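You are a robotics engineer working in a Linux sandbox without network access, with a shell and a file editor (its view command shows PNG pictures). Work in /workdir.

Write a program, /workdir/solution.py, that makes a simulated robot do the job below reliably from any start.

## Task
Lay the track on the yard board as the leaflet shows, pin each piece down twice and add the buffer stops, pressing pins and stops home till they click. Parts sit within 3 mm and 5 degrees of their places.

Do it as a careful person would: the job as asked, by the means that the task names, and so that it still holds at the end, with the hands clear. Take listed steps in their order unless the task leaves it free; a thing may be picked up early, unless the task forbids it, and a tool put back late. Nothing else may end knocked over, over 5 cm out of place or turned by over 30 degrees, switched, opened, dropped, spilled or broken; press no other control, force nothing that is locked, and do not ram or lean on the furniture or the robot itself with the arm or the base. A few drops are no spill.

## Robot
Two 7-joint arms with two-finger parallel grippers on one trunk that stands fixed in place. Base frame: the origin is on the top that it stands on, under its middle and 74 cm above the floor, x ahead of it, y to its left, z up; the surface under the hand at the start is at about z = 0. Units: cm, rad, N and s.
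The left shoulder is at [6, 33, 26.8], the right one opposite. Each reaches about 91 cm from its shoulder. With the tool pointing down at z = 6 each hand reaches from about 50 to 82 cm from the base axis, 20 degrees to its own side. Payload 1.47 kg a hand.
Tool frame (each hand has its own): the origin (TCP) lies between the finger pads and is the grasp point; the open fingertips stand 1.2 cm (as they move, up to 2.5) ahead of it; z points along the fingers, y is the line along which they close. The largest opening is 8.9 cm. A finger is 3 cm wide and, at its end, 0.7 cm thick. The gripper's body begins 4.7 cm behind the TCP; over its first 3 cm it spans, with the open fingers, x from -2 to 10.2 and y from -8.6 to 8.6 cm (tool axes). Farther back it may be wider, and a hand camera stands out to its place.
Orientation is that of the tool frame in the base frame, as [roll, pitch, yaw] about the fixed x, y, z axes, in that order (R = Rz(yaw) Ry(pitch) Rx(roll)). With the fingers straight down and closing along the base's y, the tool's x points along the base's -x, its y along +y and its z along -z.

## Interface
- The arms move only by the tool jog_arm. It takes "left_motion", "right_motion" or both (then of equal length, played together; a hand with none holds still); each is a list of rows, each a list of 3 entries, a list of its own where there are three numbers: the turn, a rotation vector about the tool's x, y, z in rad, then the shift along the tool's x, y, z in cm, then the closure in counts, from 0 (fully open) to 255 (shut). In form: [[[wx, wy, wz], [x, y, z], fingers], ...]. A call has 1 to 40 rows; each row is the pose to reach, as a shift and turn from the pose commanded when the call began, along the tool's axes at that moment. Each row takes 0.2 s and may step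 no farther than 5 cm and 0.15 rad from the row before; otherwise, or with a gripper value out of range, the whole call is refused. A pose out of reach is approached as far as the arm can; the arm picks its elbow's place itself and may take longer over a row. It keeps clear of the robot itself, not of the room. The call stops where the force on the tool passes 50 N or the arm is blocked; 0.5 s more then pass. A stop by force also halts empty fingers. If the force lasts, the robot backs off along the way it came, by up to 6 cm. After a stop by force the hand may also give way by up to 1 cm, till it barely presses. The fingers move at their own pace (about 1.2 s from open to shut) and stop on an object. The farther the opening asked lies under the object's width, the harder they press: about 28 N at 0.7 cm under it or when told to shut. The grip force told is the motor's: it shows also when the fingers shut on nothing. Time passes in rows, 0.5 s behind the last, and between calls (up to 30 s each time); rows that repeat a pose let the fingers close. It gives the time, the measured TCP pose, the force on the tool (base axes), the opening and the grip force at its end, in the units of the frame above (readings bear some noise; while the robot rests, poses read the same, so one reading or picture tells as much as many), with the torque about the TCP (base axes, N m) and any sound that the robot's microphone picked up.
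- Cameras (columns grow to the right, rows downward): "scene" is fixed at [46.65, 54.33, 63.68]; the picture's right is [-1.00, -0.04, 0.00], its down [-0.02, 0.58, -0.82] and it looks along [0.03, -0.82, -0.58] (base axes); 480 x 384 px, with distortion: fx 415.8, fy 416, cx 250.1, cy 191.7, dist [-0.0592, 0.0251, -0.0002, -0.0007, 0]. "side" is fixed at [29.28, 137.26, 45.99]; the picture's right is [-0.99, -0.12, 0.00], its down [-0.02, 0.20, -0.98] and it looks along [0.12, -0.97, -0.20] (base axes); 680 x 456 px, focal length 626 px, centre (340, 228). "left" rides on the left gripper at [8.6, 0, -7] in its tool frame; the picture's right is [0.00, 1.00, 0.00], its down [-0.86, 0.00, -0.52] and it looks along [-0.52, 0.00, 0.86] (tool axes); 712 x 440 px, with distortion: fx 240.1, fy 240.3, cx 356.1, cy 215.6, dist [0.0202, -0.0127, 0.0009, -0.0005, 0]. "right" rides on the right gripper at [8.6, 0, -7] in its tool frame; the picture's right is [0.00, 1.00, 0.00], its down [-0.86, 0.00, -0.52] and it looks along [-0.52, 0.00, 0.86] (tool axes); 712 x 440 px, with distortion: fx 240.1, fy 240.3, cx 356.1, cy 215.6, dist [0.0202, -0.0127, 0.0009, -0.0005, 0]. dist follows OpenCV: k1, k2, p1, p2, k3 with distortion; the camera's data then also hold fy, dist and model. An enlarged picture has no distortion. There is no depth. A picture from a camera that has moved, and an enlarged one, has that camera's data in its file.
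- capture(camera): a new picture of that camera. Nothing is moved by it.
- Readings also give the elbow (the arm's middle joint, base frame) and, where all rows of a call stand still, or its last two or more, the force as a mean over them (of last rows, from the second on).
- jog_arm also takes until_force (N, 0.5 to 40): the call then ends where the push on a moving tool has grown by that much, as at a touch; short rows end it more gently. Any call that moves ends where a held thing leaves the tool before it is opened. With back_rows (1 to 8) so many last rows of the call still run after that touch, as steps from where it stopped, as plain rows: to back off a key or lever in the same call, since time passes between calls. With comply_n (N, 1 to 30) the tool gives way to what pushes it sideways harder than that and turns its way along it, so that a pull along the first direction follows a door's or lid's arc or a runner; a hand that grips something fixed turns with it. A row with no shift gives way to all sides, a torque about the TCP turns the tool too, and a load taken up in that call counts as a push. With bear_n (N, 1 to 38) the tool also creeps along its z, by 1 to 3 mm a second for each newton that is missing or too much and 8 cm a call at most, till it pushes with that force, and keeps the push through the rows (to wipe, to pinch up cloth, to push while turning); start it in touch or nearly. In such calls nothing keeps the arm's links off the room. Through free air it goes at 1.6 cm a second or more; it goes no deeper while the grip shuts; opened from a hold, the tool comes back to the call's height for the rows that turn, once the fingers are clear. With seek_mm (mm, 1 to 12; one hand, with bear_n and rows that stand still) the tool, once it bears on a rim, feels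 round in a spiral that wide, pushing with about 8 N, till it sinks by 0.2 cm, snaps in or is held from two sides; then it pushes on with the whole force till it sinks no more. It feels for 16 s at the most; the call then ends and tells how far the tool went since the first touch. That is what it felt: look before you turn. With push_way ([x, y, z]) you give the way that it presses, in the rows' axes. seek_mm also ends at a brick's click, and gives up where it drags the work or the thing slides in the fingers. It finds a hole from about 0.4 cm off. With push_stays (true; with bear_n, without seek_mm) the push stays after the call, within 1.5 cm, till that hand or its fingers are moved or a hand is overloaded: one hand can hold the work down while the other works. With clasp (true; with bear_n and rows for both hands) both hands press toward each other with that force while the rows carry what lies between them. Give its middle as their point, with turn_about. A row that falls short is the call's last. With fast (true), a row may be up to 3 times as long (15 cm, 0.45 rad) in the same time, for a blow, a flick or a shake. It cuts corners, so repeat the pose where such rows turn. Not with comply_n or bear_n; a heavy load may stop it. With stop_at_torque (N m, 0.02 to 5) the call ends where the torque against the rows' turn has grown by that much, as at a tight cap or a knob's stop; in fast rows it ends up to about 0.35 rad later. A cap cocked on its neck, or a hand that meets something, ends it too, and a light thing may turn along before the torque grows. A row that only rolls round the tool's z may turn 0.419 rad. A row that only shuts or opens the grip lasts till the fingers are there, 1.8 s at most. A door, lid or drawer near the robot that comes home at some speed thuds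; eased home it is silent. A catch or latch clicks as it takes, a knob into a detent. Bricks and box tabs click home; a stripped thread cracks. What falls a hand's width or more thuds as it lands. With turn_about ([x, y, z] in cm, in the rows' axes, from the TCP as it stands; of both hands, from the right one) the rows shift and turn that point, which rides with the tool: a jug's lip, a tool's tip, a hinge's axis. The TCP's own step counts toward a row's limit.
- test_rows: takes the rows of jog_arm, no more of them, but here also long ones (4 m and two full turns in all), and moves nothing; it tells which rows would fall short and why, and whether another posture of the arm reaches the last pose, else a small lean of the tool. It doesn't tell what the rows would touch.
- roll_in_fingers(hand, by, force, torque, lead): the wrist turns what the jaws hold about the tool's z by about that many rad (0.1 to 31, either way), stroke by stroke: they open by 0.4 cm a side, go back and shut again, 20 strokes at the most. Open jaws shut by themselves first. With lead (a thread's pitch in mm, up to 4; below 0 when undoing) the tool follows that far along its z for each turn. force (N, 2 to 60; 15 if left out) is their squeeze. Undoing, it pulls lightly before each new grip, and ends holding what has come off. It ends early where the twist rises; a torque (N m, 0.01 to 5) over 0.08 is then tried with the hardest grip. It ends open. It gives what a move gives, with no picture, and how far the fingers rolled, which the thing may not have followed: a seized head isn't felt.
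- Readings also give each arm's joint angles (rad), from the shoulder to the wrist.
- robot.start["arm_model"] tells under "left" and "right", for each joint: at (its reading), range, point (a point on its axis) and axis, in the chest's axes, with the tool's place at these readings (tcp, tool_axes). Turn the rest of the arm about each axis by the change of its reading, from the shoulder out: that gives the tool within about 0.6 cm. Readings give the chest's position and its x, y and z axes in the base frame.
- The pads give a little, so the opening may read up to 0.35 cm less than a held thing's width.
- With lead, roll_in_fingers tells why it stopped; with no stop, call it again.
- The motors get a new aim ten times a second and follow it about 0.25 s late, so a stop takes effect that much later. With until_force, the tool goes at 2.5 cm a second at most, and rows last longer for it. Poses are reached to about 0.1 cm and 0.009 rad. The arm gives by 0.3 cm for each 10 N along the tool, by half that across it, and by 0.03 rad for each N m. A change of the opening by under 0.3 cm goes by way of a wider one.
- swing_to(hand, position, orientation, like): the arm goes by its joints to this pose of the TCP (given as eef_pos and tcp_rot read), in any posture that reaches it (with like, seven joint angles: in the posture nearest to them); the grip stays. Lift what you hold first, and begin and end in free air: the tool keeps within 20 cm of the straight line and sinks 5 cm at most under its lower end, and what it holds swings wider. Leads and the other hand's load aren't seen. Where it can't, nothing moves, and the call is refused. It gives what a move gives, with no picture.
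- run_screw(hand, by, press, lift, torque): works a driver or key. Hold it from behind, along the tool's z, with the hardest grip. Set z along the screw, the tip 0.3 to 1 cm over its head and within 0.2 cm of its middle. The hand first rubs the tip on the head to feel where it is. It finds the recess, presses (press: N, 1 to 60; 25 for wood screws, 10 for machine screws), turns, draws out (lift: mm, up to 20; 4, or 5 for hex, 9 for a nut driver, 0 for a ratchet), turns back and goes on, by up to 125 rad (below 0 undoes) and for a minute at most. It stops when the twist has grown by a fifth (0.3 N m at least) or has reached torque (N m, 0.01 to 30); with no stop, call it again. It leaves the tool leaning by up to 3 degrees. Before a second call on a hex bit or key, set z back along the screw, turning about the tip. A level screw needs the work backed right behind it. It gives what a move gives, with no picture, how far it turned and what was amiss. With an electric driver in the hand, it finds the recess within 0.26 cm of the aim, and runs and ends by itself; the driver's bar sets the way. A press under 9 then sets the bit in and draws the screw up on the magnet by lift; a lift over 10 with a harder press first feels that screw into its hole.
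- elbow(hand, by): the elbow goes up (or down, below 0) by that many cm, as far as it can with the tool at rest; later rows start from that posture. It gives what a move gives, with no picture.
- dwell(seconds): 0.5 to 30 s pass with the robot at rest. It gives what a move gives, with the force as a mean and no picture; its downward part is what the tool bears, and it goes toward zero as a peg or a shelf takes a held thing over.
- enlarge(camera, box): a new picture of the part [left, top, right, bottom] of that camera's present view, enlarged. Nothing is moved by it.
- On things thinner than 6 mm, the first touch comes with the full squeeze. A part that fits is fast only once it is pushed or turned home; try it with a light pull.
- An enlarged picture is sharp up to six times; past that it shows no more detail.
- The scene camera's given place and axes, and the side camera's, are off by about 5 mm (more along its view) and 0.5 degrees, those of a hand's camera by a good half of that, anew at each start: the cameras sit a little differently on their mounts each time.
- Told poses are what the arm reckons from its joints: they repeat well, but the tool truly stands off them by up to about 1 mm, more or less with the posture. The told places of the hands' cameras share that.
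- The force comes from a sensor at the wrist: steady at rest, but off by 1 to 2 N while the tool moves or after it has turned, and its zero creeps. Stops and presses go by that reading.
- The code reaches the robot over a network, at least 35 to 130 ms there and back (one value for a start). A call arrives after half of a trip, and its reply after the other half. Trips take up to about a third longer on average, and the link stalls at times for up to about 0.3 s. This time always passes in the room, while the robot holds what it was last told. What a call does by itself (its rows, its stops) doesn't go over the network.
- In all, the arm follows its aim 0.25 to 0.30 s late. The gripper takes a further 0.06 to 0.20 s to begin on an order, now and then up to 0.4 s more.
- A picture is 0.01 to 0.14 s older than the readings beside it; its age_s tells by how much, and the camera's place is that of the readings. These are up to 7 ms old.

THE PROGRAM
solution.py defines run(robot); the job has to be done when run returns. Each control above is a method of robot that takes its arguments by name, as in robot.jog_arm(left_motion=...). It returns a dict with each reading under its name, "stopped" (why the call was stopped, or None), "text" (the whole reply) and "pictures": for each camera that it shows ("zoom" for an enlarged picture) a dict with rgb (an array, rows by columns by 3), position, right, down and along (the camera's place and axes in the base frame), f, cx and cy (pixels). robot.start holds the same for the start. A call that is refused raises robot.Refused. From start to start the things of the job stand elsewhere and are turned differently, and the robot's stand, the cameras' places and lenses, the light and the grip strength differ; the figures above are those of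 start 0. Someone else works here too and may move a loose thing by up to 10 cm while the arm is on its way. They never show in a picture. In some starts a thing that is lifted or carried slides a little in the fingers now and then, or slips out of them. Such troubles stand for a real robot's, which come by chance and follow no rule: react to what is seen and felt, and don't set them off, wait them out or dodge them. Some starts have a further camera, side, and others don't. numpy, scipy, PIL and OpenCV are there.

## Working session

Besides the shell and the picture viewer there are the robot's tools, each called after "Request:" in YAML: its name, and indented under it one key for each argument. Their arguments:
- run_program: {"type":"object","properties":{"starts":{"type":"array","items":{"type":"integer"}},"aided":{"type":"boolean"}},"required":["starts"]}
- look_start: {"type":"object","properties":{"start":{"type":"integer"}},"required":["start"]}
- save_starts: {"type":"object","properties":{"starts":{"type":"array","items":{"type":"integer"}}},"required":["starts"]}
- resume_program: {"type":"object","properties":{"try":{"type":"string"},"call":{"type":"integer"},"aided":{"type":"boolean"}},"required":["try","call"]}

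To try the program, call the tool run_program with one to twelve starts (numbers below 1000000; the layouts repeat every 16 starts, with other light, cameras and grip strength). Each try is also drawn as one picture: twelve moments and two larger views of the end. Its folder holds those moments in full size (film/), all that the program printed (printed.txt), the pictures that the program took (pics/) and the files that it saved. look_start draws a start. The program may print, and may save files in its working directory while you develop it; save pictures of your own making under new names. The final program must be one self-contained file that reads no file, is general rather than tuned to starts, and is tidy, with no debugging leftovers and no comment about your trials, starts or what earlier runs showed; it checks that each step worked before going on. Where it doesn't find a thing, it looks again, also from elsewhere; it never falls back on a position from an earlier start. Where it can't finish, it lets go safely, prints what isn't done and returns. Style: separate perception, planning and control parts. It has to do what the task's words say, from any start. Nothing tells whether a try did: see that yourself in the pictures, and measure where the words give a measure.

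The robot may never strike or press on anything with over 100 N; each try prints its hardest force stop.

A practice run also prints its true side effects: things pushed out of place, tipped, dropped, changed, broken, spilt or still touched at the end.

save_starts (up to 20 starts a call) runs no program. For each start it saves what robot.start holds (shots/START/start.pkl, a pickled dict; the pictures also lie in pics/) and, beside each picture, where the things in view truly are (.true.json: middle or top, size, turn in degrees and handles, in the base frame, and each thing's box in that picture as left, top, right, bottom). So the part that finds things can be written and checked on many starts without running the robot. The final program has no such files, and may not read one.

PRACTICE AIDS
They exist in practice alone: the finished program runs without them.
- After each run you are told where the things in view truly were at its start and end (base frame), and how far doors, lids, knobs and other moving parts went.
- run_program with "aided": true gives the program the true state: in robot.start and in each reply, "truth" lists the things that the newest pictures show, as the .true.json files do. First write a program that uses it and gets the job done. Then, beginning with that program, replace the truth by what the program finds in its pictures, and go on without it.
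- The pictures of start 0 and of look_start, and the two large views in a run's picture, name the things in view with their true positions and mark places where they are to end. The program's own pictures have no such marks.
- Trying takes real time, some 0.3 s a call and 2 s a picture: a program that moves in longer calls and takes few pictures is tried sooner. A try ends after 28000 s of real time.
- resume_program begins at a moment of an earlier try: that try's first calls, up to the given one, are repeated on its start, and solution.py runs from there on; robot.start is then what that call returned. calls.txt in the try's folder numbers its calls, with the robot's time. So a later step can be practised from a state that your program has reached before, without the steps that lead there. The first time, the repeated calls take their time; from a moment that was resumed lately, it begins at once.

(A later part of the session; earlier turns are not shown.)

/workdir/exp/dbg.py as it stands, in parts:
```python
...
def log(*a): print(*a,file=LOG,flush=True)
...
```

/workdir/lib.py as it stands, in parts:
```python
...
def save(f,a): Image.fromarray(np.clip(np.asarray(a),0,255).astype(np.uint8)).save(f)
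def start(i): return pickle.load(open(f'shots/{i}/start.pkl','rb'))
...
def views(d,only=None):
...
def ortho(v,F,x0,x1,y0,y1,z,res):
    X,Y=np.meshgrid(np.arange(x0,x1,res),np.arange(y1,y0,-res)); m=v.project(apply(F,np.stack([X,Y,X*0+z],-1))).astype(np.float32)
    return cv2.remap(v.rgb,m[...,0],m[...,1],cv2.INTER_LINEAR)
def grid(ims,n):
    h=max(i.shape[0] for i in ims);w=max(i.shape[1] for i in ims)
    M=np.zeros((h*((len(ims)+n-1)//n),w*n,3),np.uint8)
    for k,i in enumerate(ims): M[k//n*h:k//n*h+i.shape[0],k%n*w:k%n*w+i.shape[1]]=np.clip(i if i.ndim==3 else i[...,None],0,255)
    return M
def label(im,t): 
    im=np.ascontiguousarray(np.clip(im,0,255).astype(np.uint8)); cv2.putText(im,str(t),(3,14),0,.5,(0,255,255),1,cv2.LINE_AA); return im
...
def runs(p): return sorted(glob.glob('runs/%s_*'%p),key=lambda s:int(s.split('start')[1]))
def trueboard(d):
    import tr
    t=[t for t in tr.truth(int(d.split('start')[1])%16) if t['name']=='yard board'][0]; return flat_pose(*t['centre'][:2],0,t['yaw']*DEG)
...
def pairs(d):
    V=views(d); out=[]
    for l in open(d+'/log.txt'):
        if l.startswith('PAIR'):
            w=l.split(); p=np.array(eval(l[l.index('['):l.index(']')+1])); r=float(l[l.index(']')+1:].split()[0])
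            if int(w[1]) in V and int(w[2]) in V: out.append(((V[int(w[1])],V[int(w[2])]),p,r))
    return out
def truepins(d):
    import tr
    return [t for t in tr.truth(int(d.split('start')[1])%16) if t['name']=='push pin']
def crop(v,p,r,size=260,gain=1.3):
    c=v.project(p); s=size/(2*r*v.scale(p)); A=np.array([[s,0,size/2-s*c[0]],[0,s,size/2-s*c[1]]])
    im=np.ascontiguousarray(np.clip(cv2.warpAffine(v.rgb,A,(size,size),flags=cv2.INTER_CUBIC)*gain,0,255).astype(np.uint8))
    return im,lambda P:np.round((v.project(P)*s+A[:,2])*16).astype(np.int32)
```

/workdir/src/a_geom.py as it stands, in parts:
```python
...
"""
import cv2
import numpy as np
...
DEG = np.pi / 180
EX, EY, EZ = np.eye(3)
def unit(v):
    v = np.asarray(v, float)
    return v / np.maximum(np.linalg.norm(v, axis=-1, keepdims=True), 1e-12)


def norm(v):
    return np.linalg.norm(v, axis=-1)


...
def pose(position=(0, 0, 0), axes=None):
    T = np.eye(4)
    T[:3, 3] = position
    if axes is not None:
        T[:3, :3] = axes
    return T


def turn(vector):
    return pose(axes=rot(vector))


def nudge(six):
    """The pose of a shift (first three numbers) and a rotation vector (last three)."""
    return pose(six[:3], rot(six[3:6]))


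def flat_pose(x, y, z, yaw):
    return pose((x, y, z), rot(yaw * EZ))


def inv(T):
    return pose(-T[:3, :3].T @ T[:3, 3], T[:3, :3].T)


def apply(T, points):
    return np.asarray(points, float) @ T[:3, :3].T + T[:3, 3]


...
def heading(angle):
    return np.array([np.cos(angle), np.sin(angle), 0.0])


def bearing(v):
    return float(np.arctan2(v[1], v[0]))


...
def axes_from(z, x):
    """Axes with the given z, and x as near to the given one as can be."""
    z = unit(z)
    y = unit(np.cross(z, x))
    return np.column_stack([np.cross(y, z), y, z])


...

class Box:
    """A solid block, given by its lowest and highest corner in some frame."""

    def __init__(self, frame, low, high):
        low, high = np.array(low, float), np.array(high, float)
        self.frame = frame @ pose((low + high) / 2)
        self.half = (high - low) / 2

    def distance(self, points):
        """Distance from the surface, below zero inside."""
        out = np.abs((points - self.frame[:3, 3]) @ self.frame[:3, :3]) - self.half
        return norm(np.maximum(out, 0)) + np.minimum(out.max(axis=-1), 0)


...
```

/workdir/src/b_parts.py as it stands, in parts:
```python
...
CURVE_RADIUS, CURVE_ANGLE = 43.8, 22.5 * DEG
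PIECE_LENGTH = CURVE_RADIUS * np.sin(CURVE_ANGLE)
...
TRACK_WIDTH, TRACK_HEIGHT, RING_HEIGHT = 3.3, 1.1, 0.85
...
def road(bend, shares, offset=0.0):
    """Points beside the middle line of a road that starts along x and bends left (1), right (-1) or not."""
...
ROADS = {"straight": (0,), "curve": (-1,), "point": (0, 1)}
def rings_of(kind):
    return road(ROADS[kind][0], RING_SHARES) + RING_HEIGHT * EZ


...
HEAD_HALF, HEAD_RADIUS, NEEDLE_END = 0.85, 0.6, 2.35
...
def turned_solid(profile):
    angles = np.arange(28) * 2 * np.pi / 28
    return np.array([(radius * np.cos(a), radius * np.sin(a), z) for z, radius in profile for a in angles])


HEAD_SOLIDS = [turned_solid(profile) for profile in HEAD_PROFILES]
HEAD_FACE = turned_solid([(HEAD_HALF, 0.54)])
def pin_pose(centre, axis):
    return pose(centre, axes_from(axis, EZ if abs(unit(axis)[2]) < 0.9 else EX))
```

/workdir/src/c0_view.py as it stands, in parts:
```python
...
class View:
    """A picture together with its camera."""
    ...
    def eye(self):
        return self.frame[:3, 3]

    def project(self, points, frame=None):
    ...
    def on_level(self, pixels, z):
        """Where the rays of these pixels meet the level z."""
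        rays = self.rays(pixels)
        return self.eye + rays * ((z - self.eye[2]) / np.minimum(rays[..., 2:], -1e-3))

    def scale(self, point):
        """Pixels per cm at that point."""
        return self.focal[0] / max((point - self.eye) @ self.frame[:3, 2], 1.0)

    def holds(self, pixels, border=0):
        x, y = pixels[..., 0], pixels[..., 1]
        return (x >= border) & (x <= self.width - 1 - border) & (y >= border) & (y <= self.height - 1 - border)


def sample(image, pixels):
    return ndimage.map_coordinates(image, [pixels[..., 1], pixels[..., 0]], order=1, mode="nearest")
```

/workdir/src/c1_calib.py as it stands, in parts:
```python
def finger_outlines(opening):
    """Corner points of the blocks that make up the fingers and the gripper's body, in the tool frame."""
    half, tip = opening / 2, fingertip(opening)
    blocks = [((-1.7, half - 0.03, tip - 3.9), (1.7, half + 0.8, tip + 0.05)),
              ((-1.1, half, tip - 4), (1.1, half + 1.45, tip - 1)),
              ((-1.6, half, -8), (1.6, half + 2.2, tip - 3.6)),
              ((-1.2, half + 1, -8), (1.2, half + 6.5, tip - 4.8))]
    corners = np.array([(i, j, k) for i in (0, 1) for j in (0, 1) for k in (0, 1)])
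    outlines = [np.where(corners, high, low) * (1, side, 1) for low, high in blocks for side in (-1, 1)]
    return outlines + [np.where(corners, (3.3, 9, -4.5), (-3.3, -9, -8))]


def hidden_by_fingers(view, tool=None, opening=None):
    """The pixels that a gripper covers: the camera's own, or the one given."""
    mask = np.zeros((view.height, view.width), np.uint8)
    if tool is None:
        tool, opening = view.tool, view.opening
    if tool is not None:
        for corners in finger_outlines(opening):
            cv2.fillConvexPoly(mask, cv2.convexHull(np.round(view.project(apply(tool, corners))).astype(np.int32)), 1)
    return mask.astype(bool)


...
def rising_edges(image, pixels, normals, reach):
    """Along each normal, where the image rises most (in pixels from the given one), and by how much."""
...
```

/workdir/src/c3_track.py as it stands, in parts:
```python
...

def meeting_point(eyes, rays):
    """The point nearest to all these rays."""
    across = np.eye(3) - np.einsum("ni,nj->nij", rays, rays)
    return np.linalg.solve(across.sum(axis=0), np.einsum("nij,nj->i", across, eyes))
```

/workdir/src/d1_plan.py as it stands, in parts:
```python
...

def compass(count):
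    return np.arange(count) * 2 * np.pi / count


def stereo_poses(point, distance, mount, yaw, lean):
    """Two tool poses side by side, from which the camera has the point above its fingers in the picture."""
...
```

View /workdir/v/a.png

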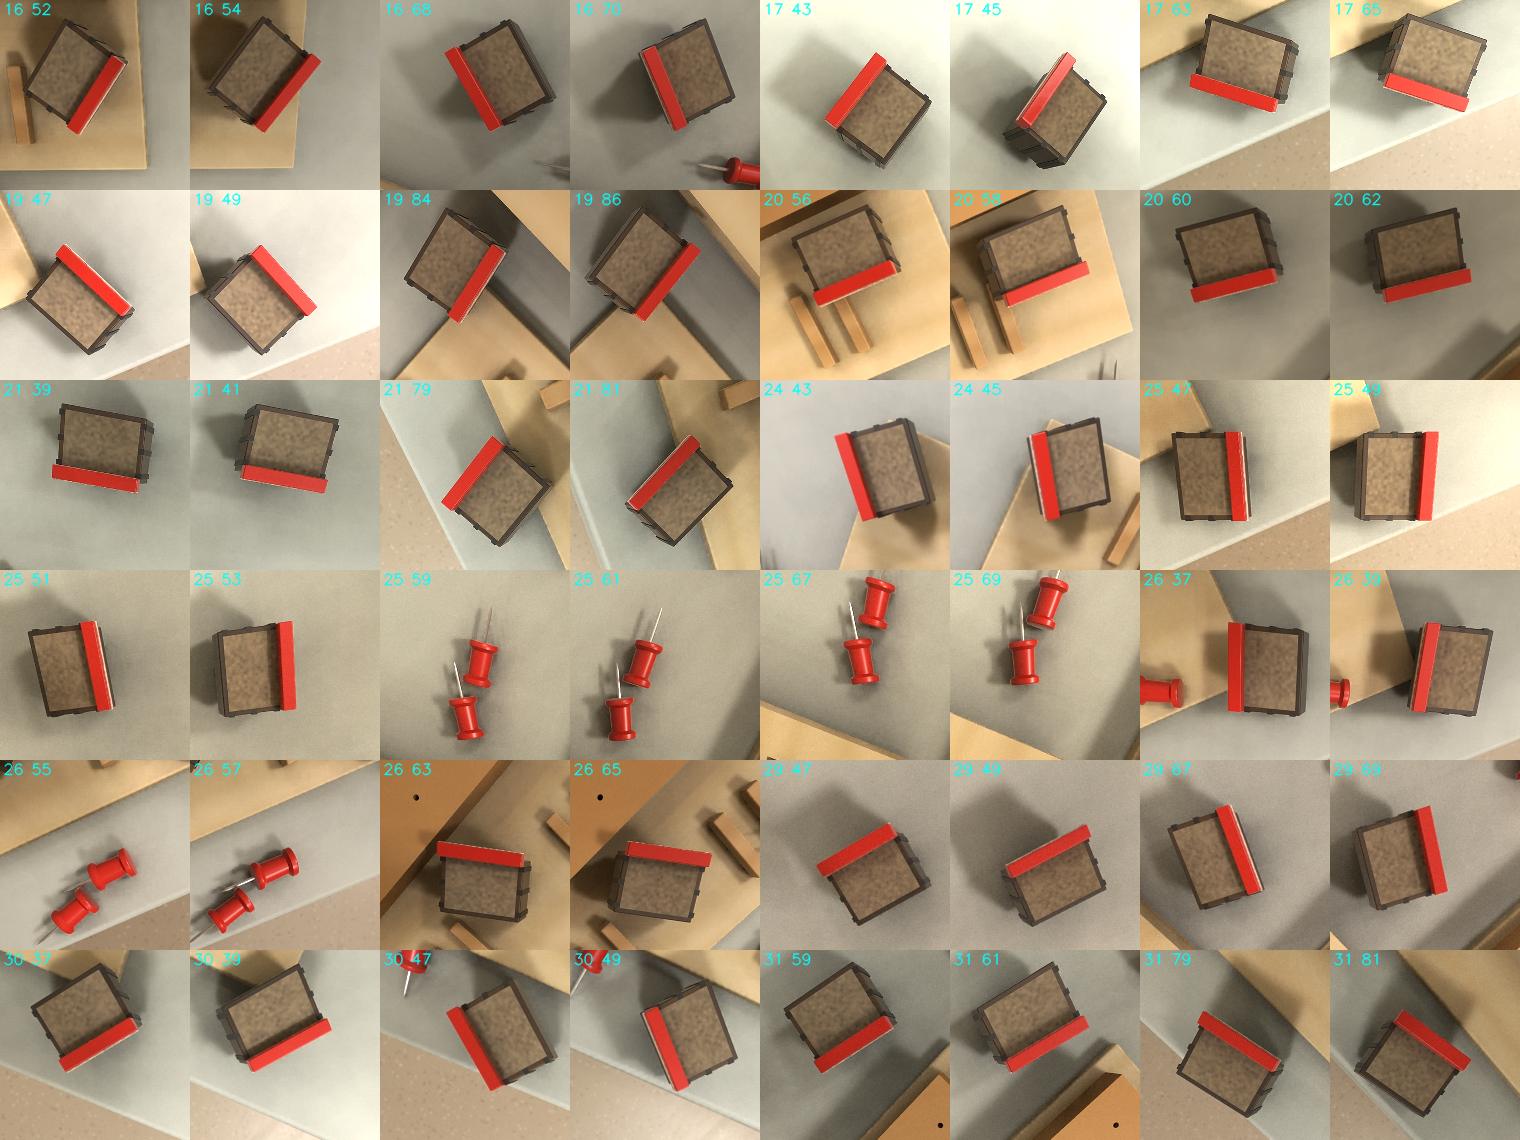

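```bash
cd /workdir && python3 - <<'E'
s=open('src/a_geom.py').read()
s=s.replace('''def bearing(v):''','''def compass(count):
    return np.arange(count) * 2 * np.pi / count


def bearing(v):''')
s=s.replace('''class Box:
''','''def corners(low, high):
    return np.where([(i, j, k) for i in (0, 1) for j in (0, 1) for k in (0, 1)], high, low).astype(float)


class Box:
''')
open('src/a_geom.py','w').write(s)
s=open('src/d1_plan.py').read()
s=s.replace('''def compass(count):
    return np.arange(count) * 2 * np.pi / count


''','')
open('src/d1_plan.py','w').write(s)
s=open('src/c1_calib.py').read()
s=s.replace('''    corners = np.array([(i, j, k) for i in (0, 1) for j in (0, 1) for k in (0, 1)])
    outlines = [np.where(corners, high, low) * (1, side, 1) for low, high in blocks for side in (-1, 1)]
    return outlines + [np.where(corners, (3.3, 9, -4.5), (-3.3, -9, -8))]''','''    outlines = [corners(low, high) * (1, side, 1) for low, high in blocks for side in (-1, 1)]
    return outlines + [corners((-3.3, -9, -8), (3.3, 9, -4.5))]''')
s=s.replace('''def hidden_by_fingers(view, tool=None, opening=None):
    """The pixels that a gripper covers: the camera's own, or the one given."""
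    mask = np.zeros((view.height, view.width), np.uint8)
    if tool is None:
        tool, opening = view.tool, view.opening
    if tool is not None:
        for corners in finger_outlines(opening):
            cv2.fillConvexPoly(mask, cv2.convexHull(np.round(view.project(apply(tool, corners))).astype(np.int32)), 1)
    return mask.astype(bool)''','''def hidden_by_fingers(view):
    """The pixels that the camera's own gripper covers."""
    mask = np.zeros((view.height, view.width), np.uint8)
    if view.tool is not None:
        for block in finger_outlines(view.opening):
            pixels = np.round(view.project(apply(view.tool, block))).astype(np.int32)
            cv2.fillConvexPoly(mask, cv2.convexHull(pixels), 1)
    return mask.astype(bool)''')
open('src/c1_calib.py','w').write(s)

s=open('src/b_parts.py').read()
s=s.replace('''    angles = np.arange(28) * 2 * np.pi / 28
    return np.array([(radius * np.cos(a), radius * np.sin(a), z) for z, radius in profile for a in angles])''','''    return np.array([radius * heading(angle) + z * EZ for z, radius in profile for angle in compass(28)])''')
s+='''# A buffer stop's frame lies under its peg, x away from the red beam.
PEG_LENGTH, STOP_WIDTH = 0.6, 3.2
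BEAM_MIDDLE = np.array([-1.27, 0, 2.53])
BEAM = BEAM_MIDDLE + corners((-0.23, -1.59, -0.295), (0.23, 1.59, 0.295))
STOP_BODY = corners((-1.17, -1.52, PEG_LENGTH), (1.17, 1.52, 2.25))

# The frame of the tray with the cork block lies on the table under the block's middle.
TRAY_TOP, BATTEN_TOP, CORK_TOP = 0.6, 1.3, 2.4
CORK_HALF = np.array([8.8, 3.3])
CORK_HOLES = np.array([(x, y, CORK_TOP) for x in np.arange(-2, 3) * 3.7 for y in (-1.9, 1.9)])
TRAY_BLOCKS = ([((-28.8, -10.0, 0), (10.0, 3.7, TRAY_TOP)), ((*-CORK_HALF, 0), (*CORK_HALF, CORK_TOP))]
               + [((x - 0.3, -8.9, 0), (x + 0.3, -5.8, 1.2)) for x in (-4.8, -3.1, 3.2, 4.9)]
               + [((x - 0.4, -8.2, 0), (x + 0.4, 1.8, BATTEN_TOP)) for x in (-25.0, -14.0)])


def road_blocks(bend):
    middles = road(bend, np.arange(1, 8, 2) / 8)
    half = np.array([PIECE_LENGTH / 8 + 0.1 * abs(bend), TRACK_WIDTH / 2, 0])
    return [Box(flat_pose(*middle, bend * CURVE_ANGLE * (2 * k + 1) / 8), -half, half + TRACK_HEIGHT * EZ)
            for k, middle in enumerate(middles)]


BLOCKS = {kind: [box for bend in bends for box in road_blocks(bend)] for kind, bends in ROADS.items()}
BLOCKS["pin"] = [Box(pose(), (-HEAD_RADIUS, -HEAD_RADIUS, -HEAD_HALF), (HEAD_RADIUS, HEAD_RADIUS, HEAD_HALF)),
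                 Box(pose(), (-0.1, -0.1, HEAD_HALF), (0.1, 0.1, NEEDLE_END))]
BLOCKS["stop"] = [Box(pose(), (-1.5, -1.6, PEG_LENGTH), (1.2, 1.6, 2.85)), Box(pose(), (-0.5, -0.7, 0), (0.5, 0.7, 0.6))]
MIDDLES = {"pin": np.zeros(3), "stop": 2 * EZ, **{kind: rings_of(kind).mean(axis=0) for kind in ROADS}}


class Part:
    """A track piece, a pin or a stop, with its pose."""

    def __init__(self, kind, frame):
        self.kind, self.frame = kind, frame
        self.middle = apply(frame, MIDDLES[kind])

    def moved(self, change):
        return Part(self.kind, change @ self.frame)

    def boxes(self):
        return [Box(self.frame @ box.frame, -box.half, box.half) for box in BLOCKS[self.kind]]

    def corners(self):
        return np.vstack([apply(box.frame, corners(-box.half, box.half)) for box in self.boxes()])


'''
open('src/b_parts.py','w').write(s)

s=open('src/c3_track.py').read()
i=s.index('def meeting_point'); mp=s[i:]; s=s[:i]
open('src/c3_track.py','w').write(s)
s=open('src/c0_view.py').read()
s+='''def triangulate(views, pixels):
    """The point where the rays of one pixel from each view meet, and by how much they miss it."""
    rays = np.array([view.rays(pixel) for view, pixel in zip(views, pixels)])
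    across = np.eye(3) - np.einsum("ni,nj->nij", rays, rays)
    point = np.linalg.lstsq(across.sum(axis=0), sum(a @ view.eye for a, view in zip(across, views)), rcond=None)[0]
    return point, norm(across[0] @ (point - views[0].eye))


'''
open('src/c0_view.py','w').write(s)
E
cat > src/c2_red.py <<'E'
def redness(view):
    return view.rgb @ np.float32([1, -2, 1])


def red_mask(view):
    red, gray = (ndimage.gaussian_filter(image, 0.7) for image in (redness(view), view.gray))
    return ndimage.binary_fill_holes(ndimage.binary_opening(red > 0.42 * gray + 7))


def hull_of(view, solid, frame):
    """The corners of a convex solid's silhouette, and the outward normal of the side that follows each."""
    pixels = view.project(apply(frame, solid))
    hull = pixels[cv2.convexHull(pixels.astype(np.float32), returnPoints=False)[:, 0]]
    return hull, unit(np.roll(hull, -1, axis=0) - hull)[:, ::-1] * (1, -1)


def outside_by(view, pixels, solids, frame):
    """How far each pixel lies outside the silhouette of these convex solids, in cm."""
    distance = np.full(len(pixels), 1e3)
    for solid in solids:
        hull, normals = hull_of(view, solid, frame)
        distance = np.minimum(distance, (pixels @ normals.T - np.sum(hull * normals, axis=1)).max(axis=1))
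    return distance / view.scale(frame[:3, 3])


def silhouette(view, solids, frame):
    mask = np.zeros((view.height, view.width), np.uint8)
    for solid in solids:
        hull = hull_of(view, solid, frame)[0]
        hull -= 0.5 * unit(hull - hull.mean(axis=0))
        cv2.fillConvexPoly(mask, np.round(16 * np.clip(hull, -1e4, 1e4)).astype(np.int32), 1, shift=4)
    return mask.astype(bool)


class Outline:
    """The edge of a red patch in a view, less what borders on covered pixels or the picture's rim."""

    def __init__(self, view, mask, covered):
        self.view, self.mask, self.covered = view, mask, covered
        contours = cv2.findContours(mask.astype(np.uint8), cv2.RETR_EXTERNAL, cv2.CHAIN_APPROX_NONE)[0]
        pixels = np.vstack(contours)[:, 0].astype(float)
        pixels = pixels[::1 + len(pixels) // 200]
        smooth = cv2.GaussianBlur(mask.astype(np.float32), (0, 0), 2)
        inward = unit(np.stack([sample(slope, pixels) for slope in np.gradient(smooth)[::-1]], axis=-1))
        pixels += inward * rising_edges(redness(view), pixels, inward, 2)[0][:, None]
        near_cover = cv2.dilate(covered.astype(np.float32), np.ones((5, 5)))
        clear = view.holds(pixels, 3) & (sample(near_cover, pixels) == 0)
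        self.pixels, self.clear_share = pixels[clear], clear.mean()
        inside = np.argwhere(mask)[:, ::-1]
        self.area, self.middle = len(inside), inside.mean(axis=0)
        spreads, ways = np.linalg.eigh(np.cov(inside.T))
        self.long_way, self.slimness = ways[:, 1], np.sqrt(spreads[1] / max(spreads[0], 0.1))

    def misfit(self, solids, frame):
        return outside_by(self.view, self.pixels, solids, frame)

    def noise(self, frame):
        return 0.008 + 0.45 / self.view.scale(frame[:3, 3])

    def overlap(self, solids, frame):
        """The shares of the silhouette that are red and of the patch that lies in the silhouette."""
        shape = silhouette(self.view, solids, frame)
        both = np.sum(shape & self.mask)
        return both / max(np.sum(shape & (self.mask | ~self.covered)), 1), both / self.area

    def level_way(self, z):
        """The patch's long way, if it lay on that level."""
        first, second = self.view.on_level(np.array([self.middle, self.middle + 5 * self.long_way]), z)
        return unit(second - first)


def halves(mask):
    """A patch cut in two, across its length and along it."""
    inside = np.argwhere(mask)
    offsets = np.moveaxis(np.indices(mask.shape), 0, -1) - inside.mean(axis=0)
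    return [mask & (side * offsets @ way > 0) for way in np.linalg.eigh(np.cov(inside.T))[1].T for side in (-1, 1)]


def red_patches(view, near):
    """Outlines that may be a pin's head or a stop's beam as far off as that point; big patches also count halved."""
    count, labels, stats, _ = cv2.connectedComponentsWithStats(red_mask(view).astype(np.uint8))
    covered, outlines = hidden_by_fingers(view), []
    for k in range(1, count):
        area = stats[k, cv2.CC_STAT_AREA] / view.scale(near) ** 2
        if 0.35 < area < 9 and stats[k, cv2.CC_STAT_AREA] > 12:
            mask = labels == k
            outlines += [Outline(view, part, covered | (mask & ~part))
                         for part in [mask] + (halves(mask) if area > 2.7 else [])]
    return [outline for outline in outlines if outline.clear_share > 0.2]


def tempered(errors):
    """Errors scaled down so that the far-off ones count little in a sum of squares."""
    return np.sign(errors) * np.sqrt(2 * np.log1p(errors ** 2 / 2))


def head_misfit(outline, pin):
    """The end face that shows may mirror the room and lose its red, so its whole rim counts as an edge."""
    misfit = outline.misfit(HEAD_SOLIDS, pin)
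    facing = apply(inv(pin), outline.view.eye)[2]
    if abs(facing) < HEAD_HALF + 0.3:
        return misfit
    off_rim = outline.misfit([HEAD_FACE * (1, 1, np.sign(facing))], pin)
    return np.where((misfit < 0) & (np.abs(off_rim) < -0.5 * misfit), off_rim, misfit)


def fit_pin(outlines, guess, prior=lambda pin: []):
    """The pin's pose that explains the outlines best, and the cost per edge point."""
    def placed(x):
        return guess @ nudge(np.r_[x, 0])

    def misfit(x):
        pin = placed(x)
        edges = np.concatenate([head_misfit(outline, pin) / outline.noise(guess) for outline in outlines])
        return np.r_[tempered(edges), prior(pin)]

    fit = least_squares(misfit, np.zeros(5), max_nfev=25, ftol=1e-3, x_scale=0.3)
    return placed(fit.x), fit.cost / len(fit.fun)


def needle_contrast(view, pin):
    """How strongly a thin line shows where this pin's needle would be."""
    centre, axis = pin[:3, 3], pin[:3, 2]
    across = unit(np.cross(axis, centre - view.eye))
    lengths, offsets = np.linspace(HEAD_HALF + 0.1, NEEDLE_END - 0.25, 30), np.arange(-10, 11) * 0.02
    pixels = view.project(centre + lengths[:, None, None] * axis + offsets[:, None] * across)
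    strip = np.log(sample(view.gray, pixels) + 15).reshape(5, 6, -1).mean(axis=1)
    left, right = strip[:, 5:-5] - strip[:, :-10], strip[:, 5:-5] - strip[:, 10:]
    ridge = np.where(left * right > 0, np.minimum(np.abs(left), np.abs(right)), 0)
    return float(np.median(ridge, axis=0).max())


def flipped(pin):
    return pin @ turn(np.pi * EX)


def explain_as_pin(outlines, point):
    way = outlines[0].level_way(point[2])
    pin, cost = None, np.inf
    for axis in (way, EZ, way + EZ, way - EZ):
        if cost > 0.35:
            pin, cost = min((pin, cost), fit_pin(outlines, pin_pose(point, axis)), key=lambda fit: fit[1])
    pin = max(pin, flipped(pin), key=lambda one: sum(needle_contrast(outline.view, one) for outline in outlines))
    return Part("pin", pin_pose(pin[:3, 3], pin[:3, 2])), cost


def body_edges(view, stop):
    """Pixels along the silhouette of a stop's dark body, clear of the beam, with their outward normals."""
    hull, normals = hull_of(view, STOP_BODY, stop)
    sides = np.roll(hull, -1, axis=0) - hull
    lengths = np.r_[0, np.cumsum(norm(sides))]
    steps = np.linspace(0, lengths[-1], 60, endpoint=False)
    side = np.searchsorted(lengths, steps, "right") - 1
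    pixels = hull[side] + unit(sides[side]) * (steps - lengths[side])[:, None]
    clear = (outside_by(view, pixels, [BEAM], stop) > 0.15) & view.holds(pixels, 4)
    return pixels[clear], normals[side][clear]


def body_contrast(view, stop):
    pixels, normals = body_edges(view, stop)
    step = normals * max(0.1 * view.scale(stop[:3, 3]), 1.3)
    inner, outer = (np.log(sample(view.gray, pixels + side * step) + 10) for side in (-1, 1.5))
    return np.sum(np.minimum(outer - inner, 0.6)) / max(len(pixels), 25)


def fit_stop(outlines, guess, reach=0.0, prior=lambda stop: []):
    """The stop's pose by its beam's outlines and the body's edges within reach, and the cost per edge point."""
    edges = []
    for outline in outlines if reach else []:
        view = outline.view
        pixels, normals = body_edges(view, guess)
        offsets, rises = rising_edges(np.log(view.gray + 10), pixels, normals, int(reach * view.scale(guess[:3, 3])) + 1)
        good = (rises > 0.15) & (sample(np.float32(outline.covered), pixels) == 0)
        edges.append((outline, (pixels + offsets[:, None] * normals)[good]))

    def placed(x):
        return guess @ pose(BEAM_MIDDLE) @ nudge(x) @ pose(-BEAM_MIDDLE)

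    def misfit(x):
        stop = placed(x)
        errors = [outline.misfit([BEAM], stop) / outline.noise(guess) for outline in outlines]
        errors += [outside_by(one.view, pixels, [STOP_BODY], stop) / one.noise(guess) for one, pixels in edges]
        return np.r_[tempered(np.concatenate(errors) / 1.5), x[4] / 0.1, prior(stop)]

    fit = least_squares(misfit, np.zeros(6), max_nfev=25, ftol=1e-3, x_scale=0.3)
    return placed(fit.x), fit.cost / len(fit.fun)


def explain_as_stop(outlines, point):
    guess = flat_pose(*point, bearing(outlines[0].level_way(point[2])) + np.pi / 2) @ pose(-BEAM_MIDDLE)
    beam = fit_stop(outlines, guess)[0] @ pose(BEAM_MIDDLE)
    beam[:3, :3] = axes_from(EZ - beam[2, 1] * beam[:3, 1], np.cross(beam[:3, 1], EZ))
    stop = max((beam @ turn(yaw * EZ) @ turn(roll * EY) @ pose(-BEAM_MIDDLE)
                for yaw in (0, np.pi) for roll in np.arange(-105, 106, 5) * DEG),
               key=lambda one: sum(body_contrast(outline.view, one) for outline in outlines) + 0.2 * one[2, 2])
    stop, cost = fit_stop(outlines, fit_stop(outlines, stop, 0.2)[0], 0.08)
    if stop[2, 2] > np.cos(9 * DEG):
        stop, cost = fit_stop(outlines, stop, 0.08, lambda one: one[:2, 2] / 0.001)
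    return Part("stop", stop), cost


RED_SOLIDS = {"pin": HEAD_SOLIDS, "stop": [BEAM]}


def find_red_parts(views, near):
    """The pins and stops that show in both views, and the places of red things that are neither."""
    guesses = []
    for outlines in itertools.product(*(red_patches(view, near) for view in views)):
        point, miss = triangulate(views, [outline.middle for outline in outlines])
        if miss < 0.25 and -0.3 < point[2] < 6.5 and min(outline.clear_share for outline in outlines) > 0.55:
            slim = np.mean([outline.slimness for outline in outlines]) > 3
            part, cost = (explain_as_stop if slim else explain_as_pin)(outlines, point)
            match = np.mean([outline.overlap(RED_SOLIDS[part.kind], part.frame) for outline in outlines], axis=0).min()
            guesses.append((cost + 4 * (1 - match), part, outlines, point))
    parts, doubts, used = [], [], [np.zeros_like(view.gray, bool) for view in views]
    for cost, part, outlines, point in sorted(guesses, key=lambda guess: guess[0]):
        if all(taken[outline.mask].mean() < 0.3 for taken, outline in zip(used, outlines)):
            used = [taken | outline.mask for taken, outline in zip(used, outlines)]
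            part.cost = cost
            if cost < 2.6:
                parts.append(part)
            else:
                doubts.append(point)
    return parts, doubts


E
sed -i 's/^import cv2$/import itertools\n\nimport cv2/' src/a_geom.py
cat > exp/t2.py <<'E'
from lib import *
ims=[]; SURVEY=int(os.environ.get('S',0)); errs=[]
def draw(v,part,size=170):
    im,f=crop(v,part.middle,2.9,size)
    for so in (HEAD_SOLIDS if part.kind=='pin' else [BEAM,STOP_BODY]): cv2.polylines(im,[cv2.convexHull(f(apply(part.frame,so)))],True,(0,255,0),1,cv2.LINE_AA,4)
    if part.kind=='pin': cv2.circle(im,tuple(int(x) for x in f(apply(part.frame,[0,0,NEEDLE_END]))),40,(0,255,0),1,cv2.LINE_AA,4)
    return im
for d in runs('021'):
    T=np.array([t['centre'] for t in truepins(d)]); out=[]; t0=time.time()
    for V,p,r in pairs(d):
        if r!=(20 if SURVEY else 4.5): continue
        parts,doubts=find_red_parts(V,p)
        if doubts: out.append('DOUBT%d'%V[0].n); ims+=[label(crop(v,q,2.9,170)[0],'? %s %d'%(d[-2:],v.n)) for q in doubts for v in V]
        if not SURVEY: parts=sorted(parts,key=lambda q:norm(q.middle-p))[:1]
        for q in parts:
            if q.kind=='pin':
                e=apply(q.frame,[0,0,.75])-T; e=e[norm(e).argmin()]; c=[sum(needle_contrast(v,f) for v in V) for f in (q.frame,flipped(q.frame))]
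                bad=norm(e)>.35 or q.cost>1.2 or (c[0]<2*c[1] and not SURVEY)
                if norm(e)<.5: errs.append(e)
                if bad: out.append('[%d e%.2f c%.1f n%.2f/%.2f z%.2f s%.0f]'%(V[0].n,norm(e),q.cost,*c,q.middle[2],np.arcsin(q.frame[2,2])/DEG))
                else: out.append('.')
            else:
                out.append('S(%.1f z%.2f t%.0f)'%(q.cost,q.frame[2,3],np.arccos(min(1,q.frame[2,2]))/DEG)); bad=q.cost>1.5 or q.frame[2,2]<.99
            if bad: ims+=[label(draw(v,q),'%s %d'%(d[-2:],v.n)) for v in V]
    print(d[-2:],'%.0fs'%(time.time()-t0),*out)
print(np.mean(errs,0),np.std(errs,0))
save('v/a.png',grid(ims[:70],10))
E
python3 - < exp/t2.py
```

```text
16 5s . . . S(1.0 z1.21 t16) . . . S(0.8 z0.19 t0) . . [80 e0.17 c1.2 n1.14/0.00 z0.73 s-1] .
17 5s . S(0.9 z0.05 t0) . . . . S(0.4 z0.26 t0) . . . . DOUBT83 .
19 4s . . S(0.8 z0.11 t0) . . [60 e0.11 c1.3 n0.96/0.00 z1.29 s0] . . . . . S(0.7 z0.16 t0)
20 4s . . . . DOUBT56 S(0.7 z0.97 t0) S(0.4 z0.24 t0) . . . . . .
21 3s S(0.5 z0.04 t0) . DOUBT47 . . . . [63 e0.16 c0.4 n0.02/0.01 z3.39 s-90] . . . S(0.7 z0.15 t0) .
22 0s
24 4s . DOUBT43 S(0.8 z0.64 t0) . . . [59 e0.11 c1.4 n1.10/0.00 z1.24 s1] . . DOUBT71 . . .
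25 3s . . S(0.8 z0.18 t0) S(0.7 z0.17 t0) . . . . . . . .
26 4s S(0.9 z0.07 t0) . DOUBT45 . DOUBT51 . . . S(0.5 z0.94 t10) . . . . . .
29 5s . . S(0.6 z0.28 t0) . . . . S(0.7 z0.16 t0) . . . .
30 5s S(0.8 z0.24 t0) . S(0.8 z0.08 t0) . . . . . . . . .
31 4s . . . . . S(0.6 z0.15 t0) . DOUBT67 . . . S(0.7 z0.28 t0) .
[-0.011 -0.014  0.042] [0.049 0.05  0.072]
```

View /workdir/v/a.png

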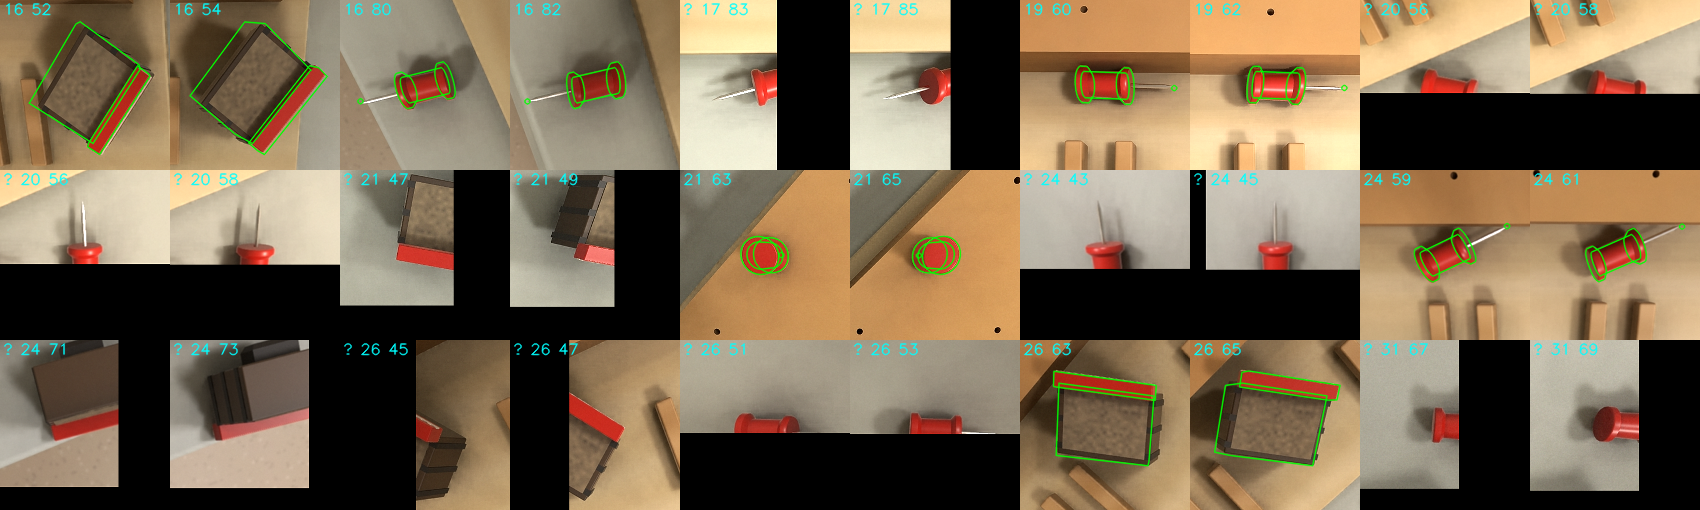

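```bash
cd /workdir && cat > exp/t3.py <<'E'
from lib import *
d='runs/021_start24'; V=views(d); p=find_red_parts([V[71],V[73]],V[71].on_level(np.array([356.,220]),1))[1][0]; print(p, apply(inv(trueboard(d)),p))
ims=[label(crop(v,p,4.5,380)[0],v.n) for v in V.values() if v.holds(v.project(p),3)]
for i in (8,24):
  for k,pic in start(i)['pictures'].items():
    v=View(pic)
    if v.holds(v.project(p),3): ims.append(label(crop(v,p,4.5,380)[0],k))
save('v/a.png',grid(ims[:8],4))
E
python3 - < exp/t3.py
```

```text
[49.4    4.574  0.648] [ 21.336 -29.115   0.648]
```

View /workdir/v/a.png

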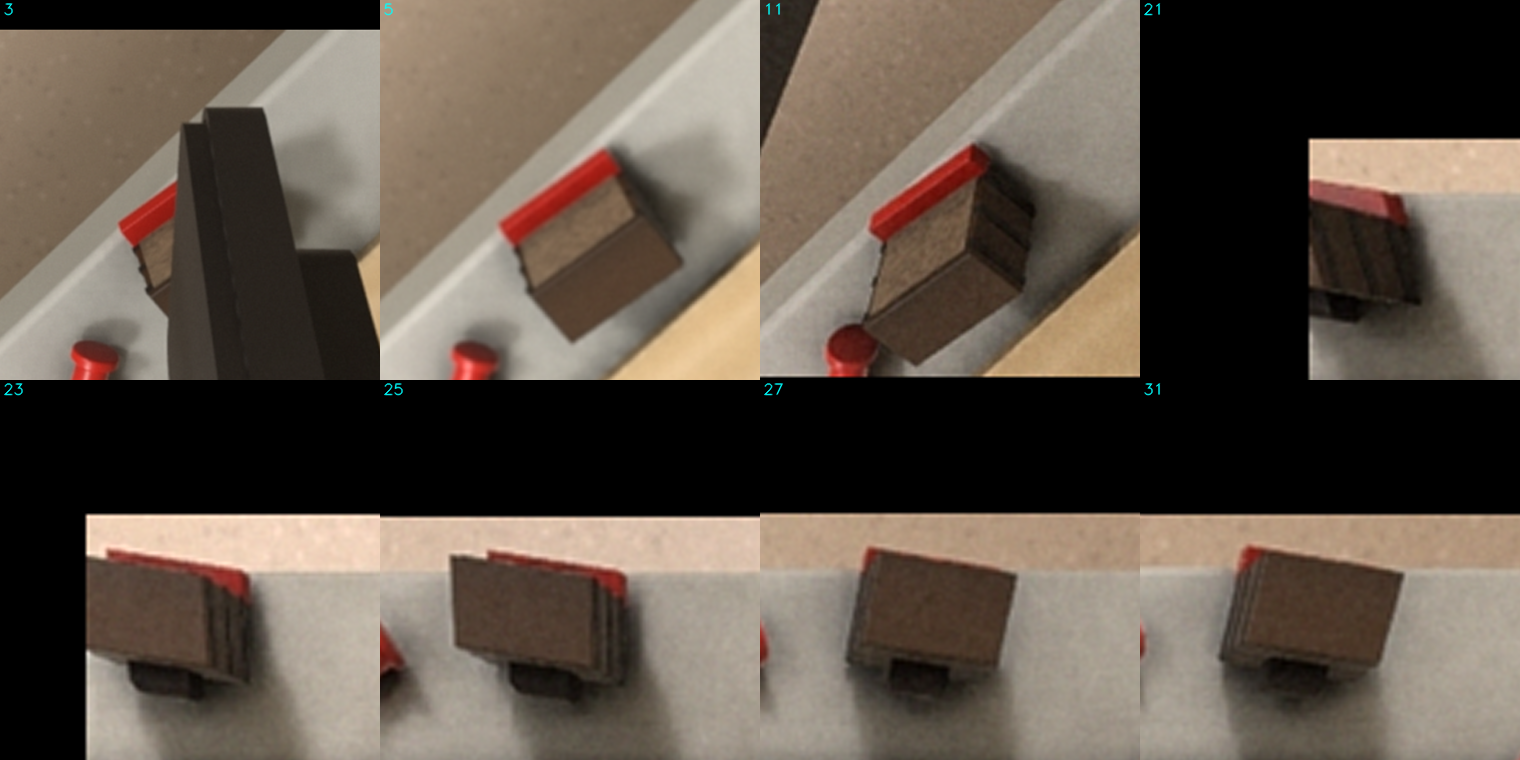

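```bash
cd /workdir && cat > exp/t3.py <<'E'
from lib import *
ims=[];acc=[[],[]]
for d in runs('021'):
    T=np.array([t['centre'] for t in truepins(d)])
    for V,p,r in pairs(d):
        if r==4.5 and norm(T-p).min()>1.3:
            q=sorted(find_red_parts(V,p)[0],key=lambda q:norm(q.middle-p))[0]
            if q.kind!='stop' or q.frame[2,2]<.999: continue
            S=q.frame.copy(); 
            # depth of the ballast texture by correlation
            zs=np.arange(1.6,2.8,.03); c=[]
            for z in zs:
                a,b=[ortho(v,S,-.3,.8,-1.1,1.1,z,.03).mean(2) for v in V]; a-=ndimage.gaussian_filter(a,6); b-=ndimage.gaussian_filter(b,6); c.append(np.corrcoef(a.ravel(),b.ravel())[0,1])
            z=zs[np.argmax(c)]; print(d[-2:],V[0].n,'floor %.2f ballast z %.2f abs %.2f corr %.2f'%(S[2,3],z,z+S[2,3],max(c)))
            acc[0]+=[ortho(v,S,-2,2,-2,2,z,.01) for v in V]
            if len(ims)<6:
              for v in V:
                im,f=crop(v,q.middle,2.4,400); o=min(red_patches(v,p),key=lambda o:norm(o.middle-v.project(p)))
                for x in f(v.on_level(o.pixels,2)): cv2.circle(im,tuple(int(k) for k in x),8,(0,255,0),-1,cv2.LINE_AA,4)
                ims.append(im)
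m=np.mean(acc[0],0); ims.append(m*1.5); g=np.log(m.mean(2))
for prof in (g[120:280].mean(0),g[:,180:270].mean(1)):
    s=np.gradient(prof); print([(round(k*.01-2,2),round(s[k]*100,1)) for k in range(1,399) if abs(s[k])>.03 and abs(s[k])>=abs(s[k-5:k+6]).max()])
save('v/a.png',grid(ims,4))
E
python3 - < exp/t3.py
```

```text
16 68 floor 0.19 ballast z 2.29 abs 2.48 corr 0.89
17 43 floor 0.05 ballast z 2.29 abs 2.34 corr 0.95
17 63 floor 0.26 ballast z 2.14 abs 2.40 corr 0.93
19 47 floor 0.11 ballast z 2.20 abs 2.31 corr 0.96
19 84 floor 0.16 ballast z 2.29 abs 2.45 corr 0.64
20 56 floor 0.97 ballast z 1.99 abs 2.96 corr 0.87
20 60 floor 0.24 ballast z 2.17 abs 2.41 corr 0.96
21 39 floor 0.04 ballast z 2.26 abs 2.30 corr 0.86
21 79 floor 0.15 ballast z 2.29 abs 2.44 corr 0.89
24 43 floor 0.64 ballast z 2.29 abs 2.93 corr 0.88
25 47 floor 0.18 ballast z 2.26 abs 2.44 corr 0.86
25 51 floor 0.17 ballast z 2.26 abs 2.43 corr 0.84
26 37 floor 0.07 ballast z 2.29 abs 2.36 corr 0.93
29 47 floor 0.28 ballast z 2.08 abs 2.36 corr 0.64
29 67 floor 0.16 ballast z 2.26 abs 2.42 corr 0.74
30 37 floor 0.24 ballast z 2.11 abs 2.35 corr 0.90
30 47 floor 0.08 ballast z 2.26 abs 2.34 corr 0.94
31 59 floor 0.15 ballast z 2.20 abs 2.35 corr 0.85
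31 79 floor 0.28 ballast z 2.17 abs 2.45 corr 0.75
[(-1.54, np.float32(6.7)), (0.98, np.float32(-12.3)), (1.12, np.float32(6.4))]
[(-1.59, np.float32(-7.5)), (-1.53, np.float32(-5.2)), (-1.41, np.float32(7.7)), (1.41, np.float32(-7.4)), (1.58, np.float32(5.9))]
```

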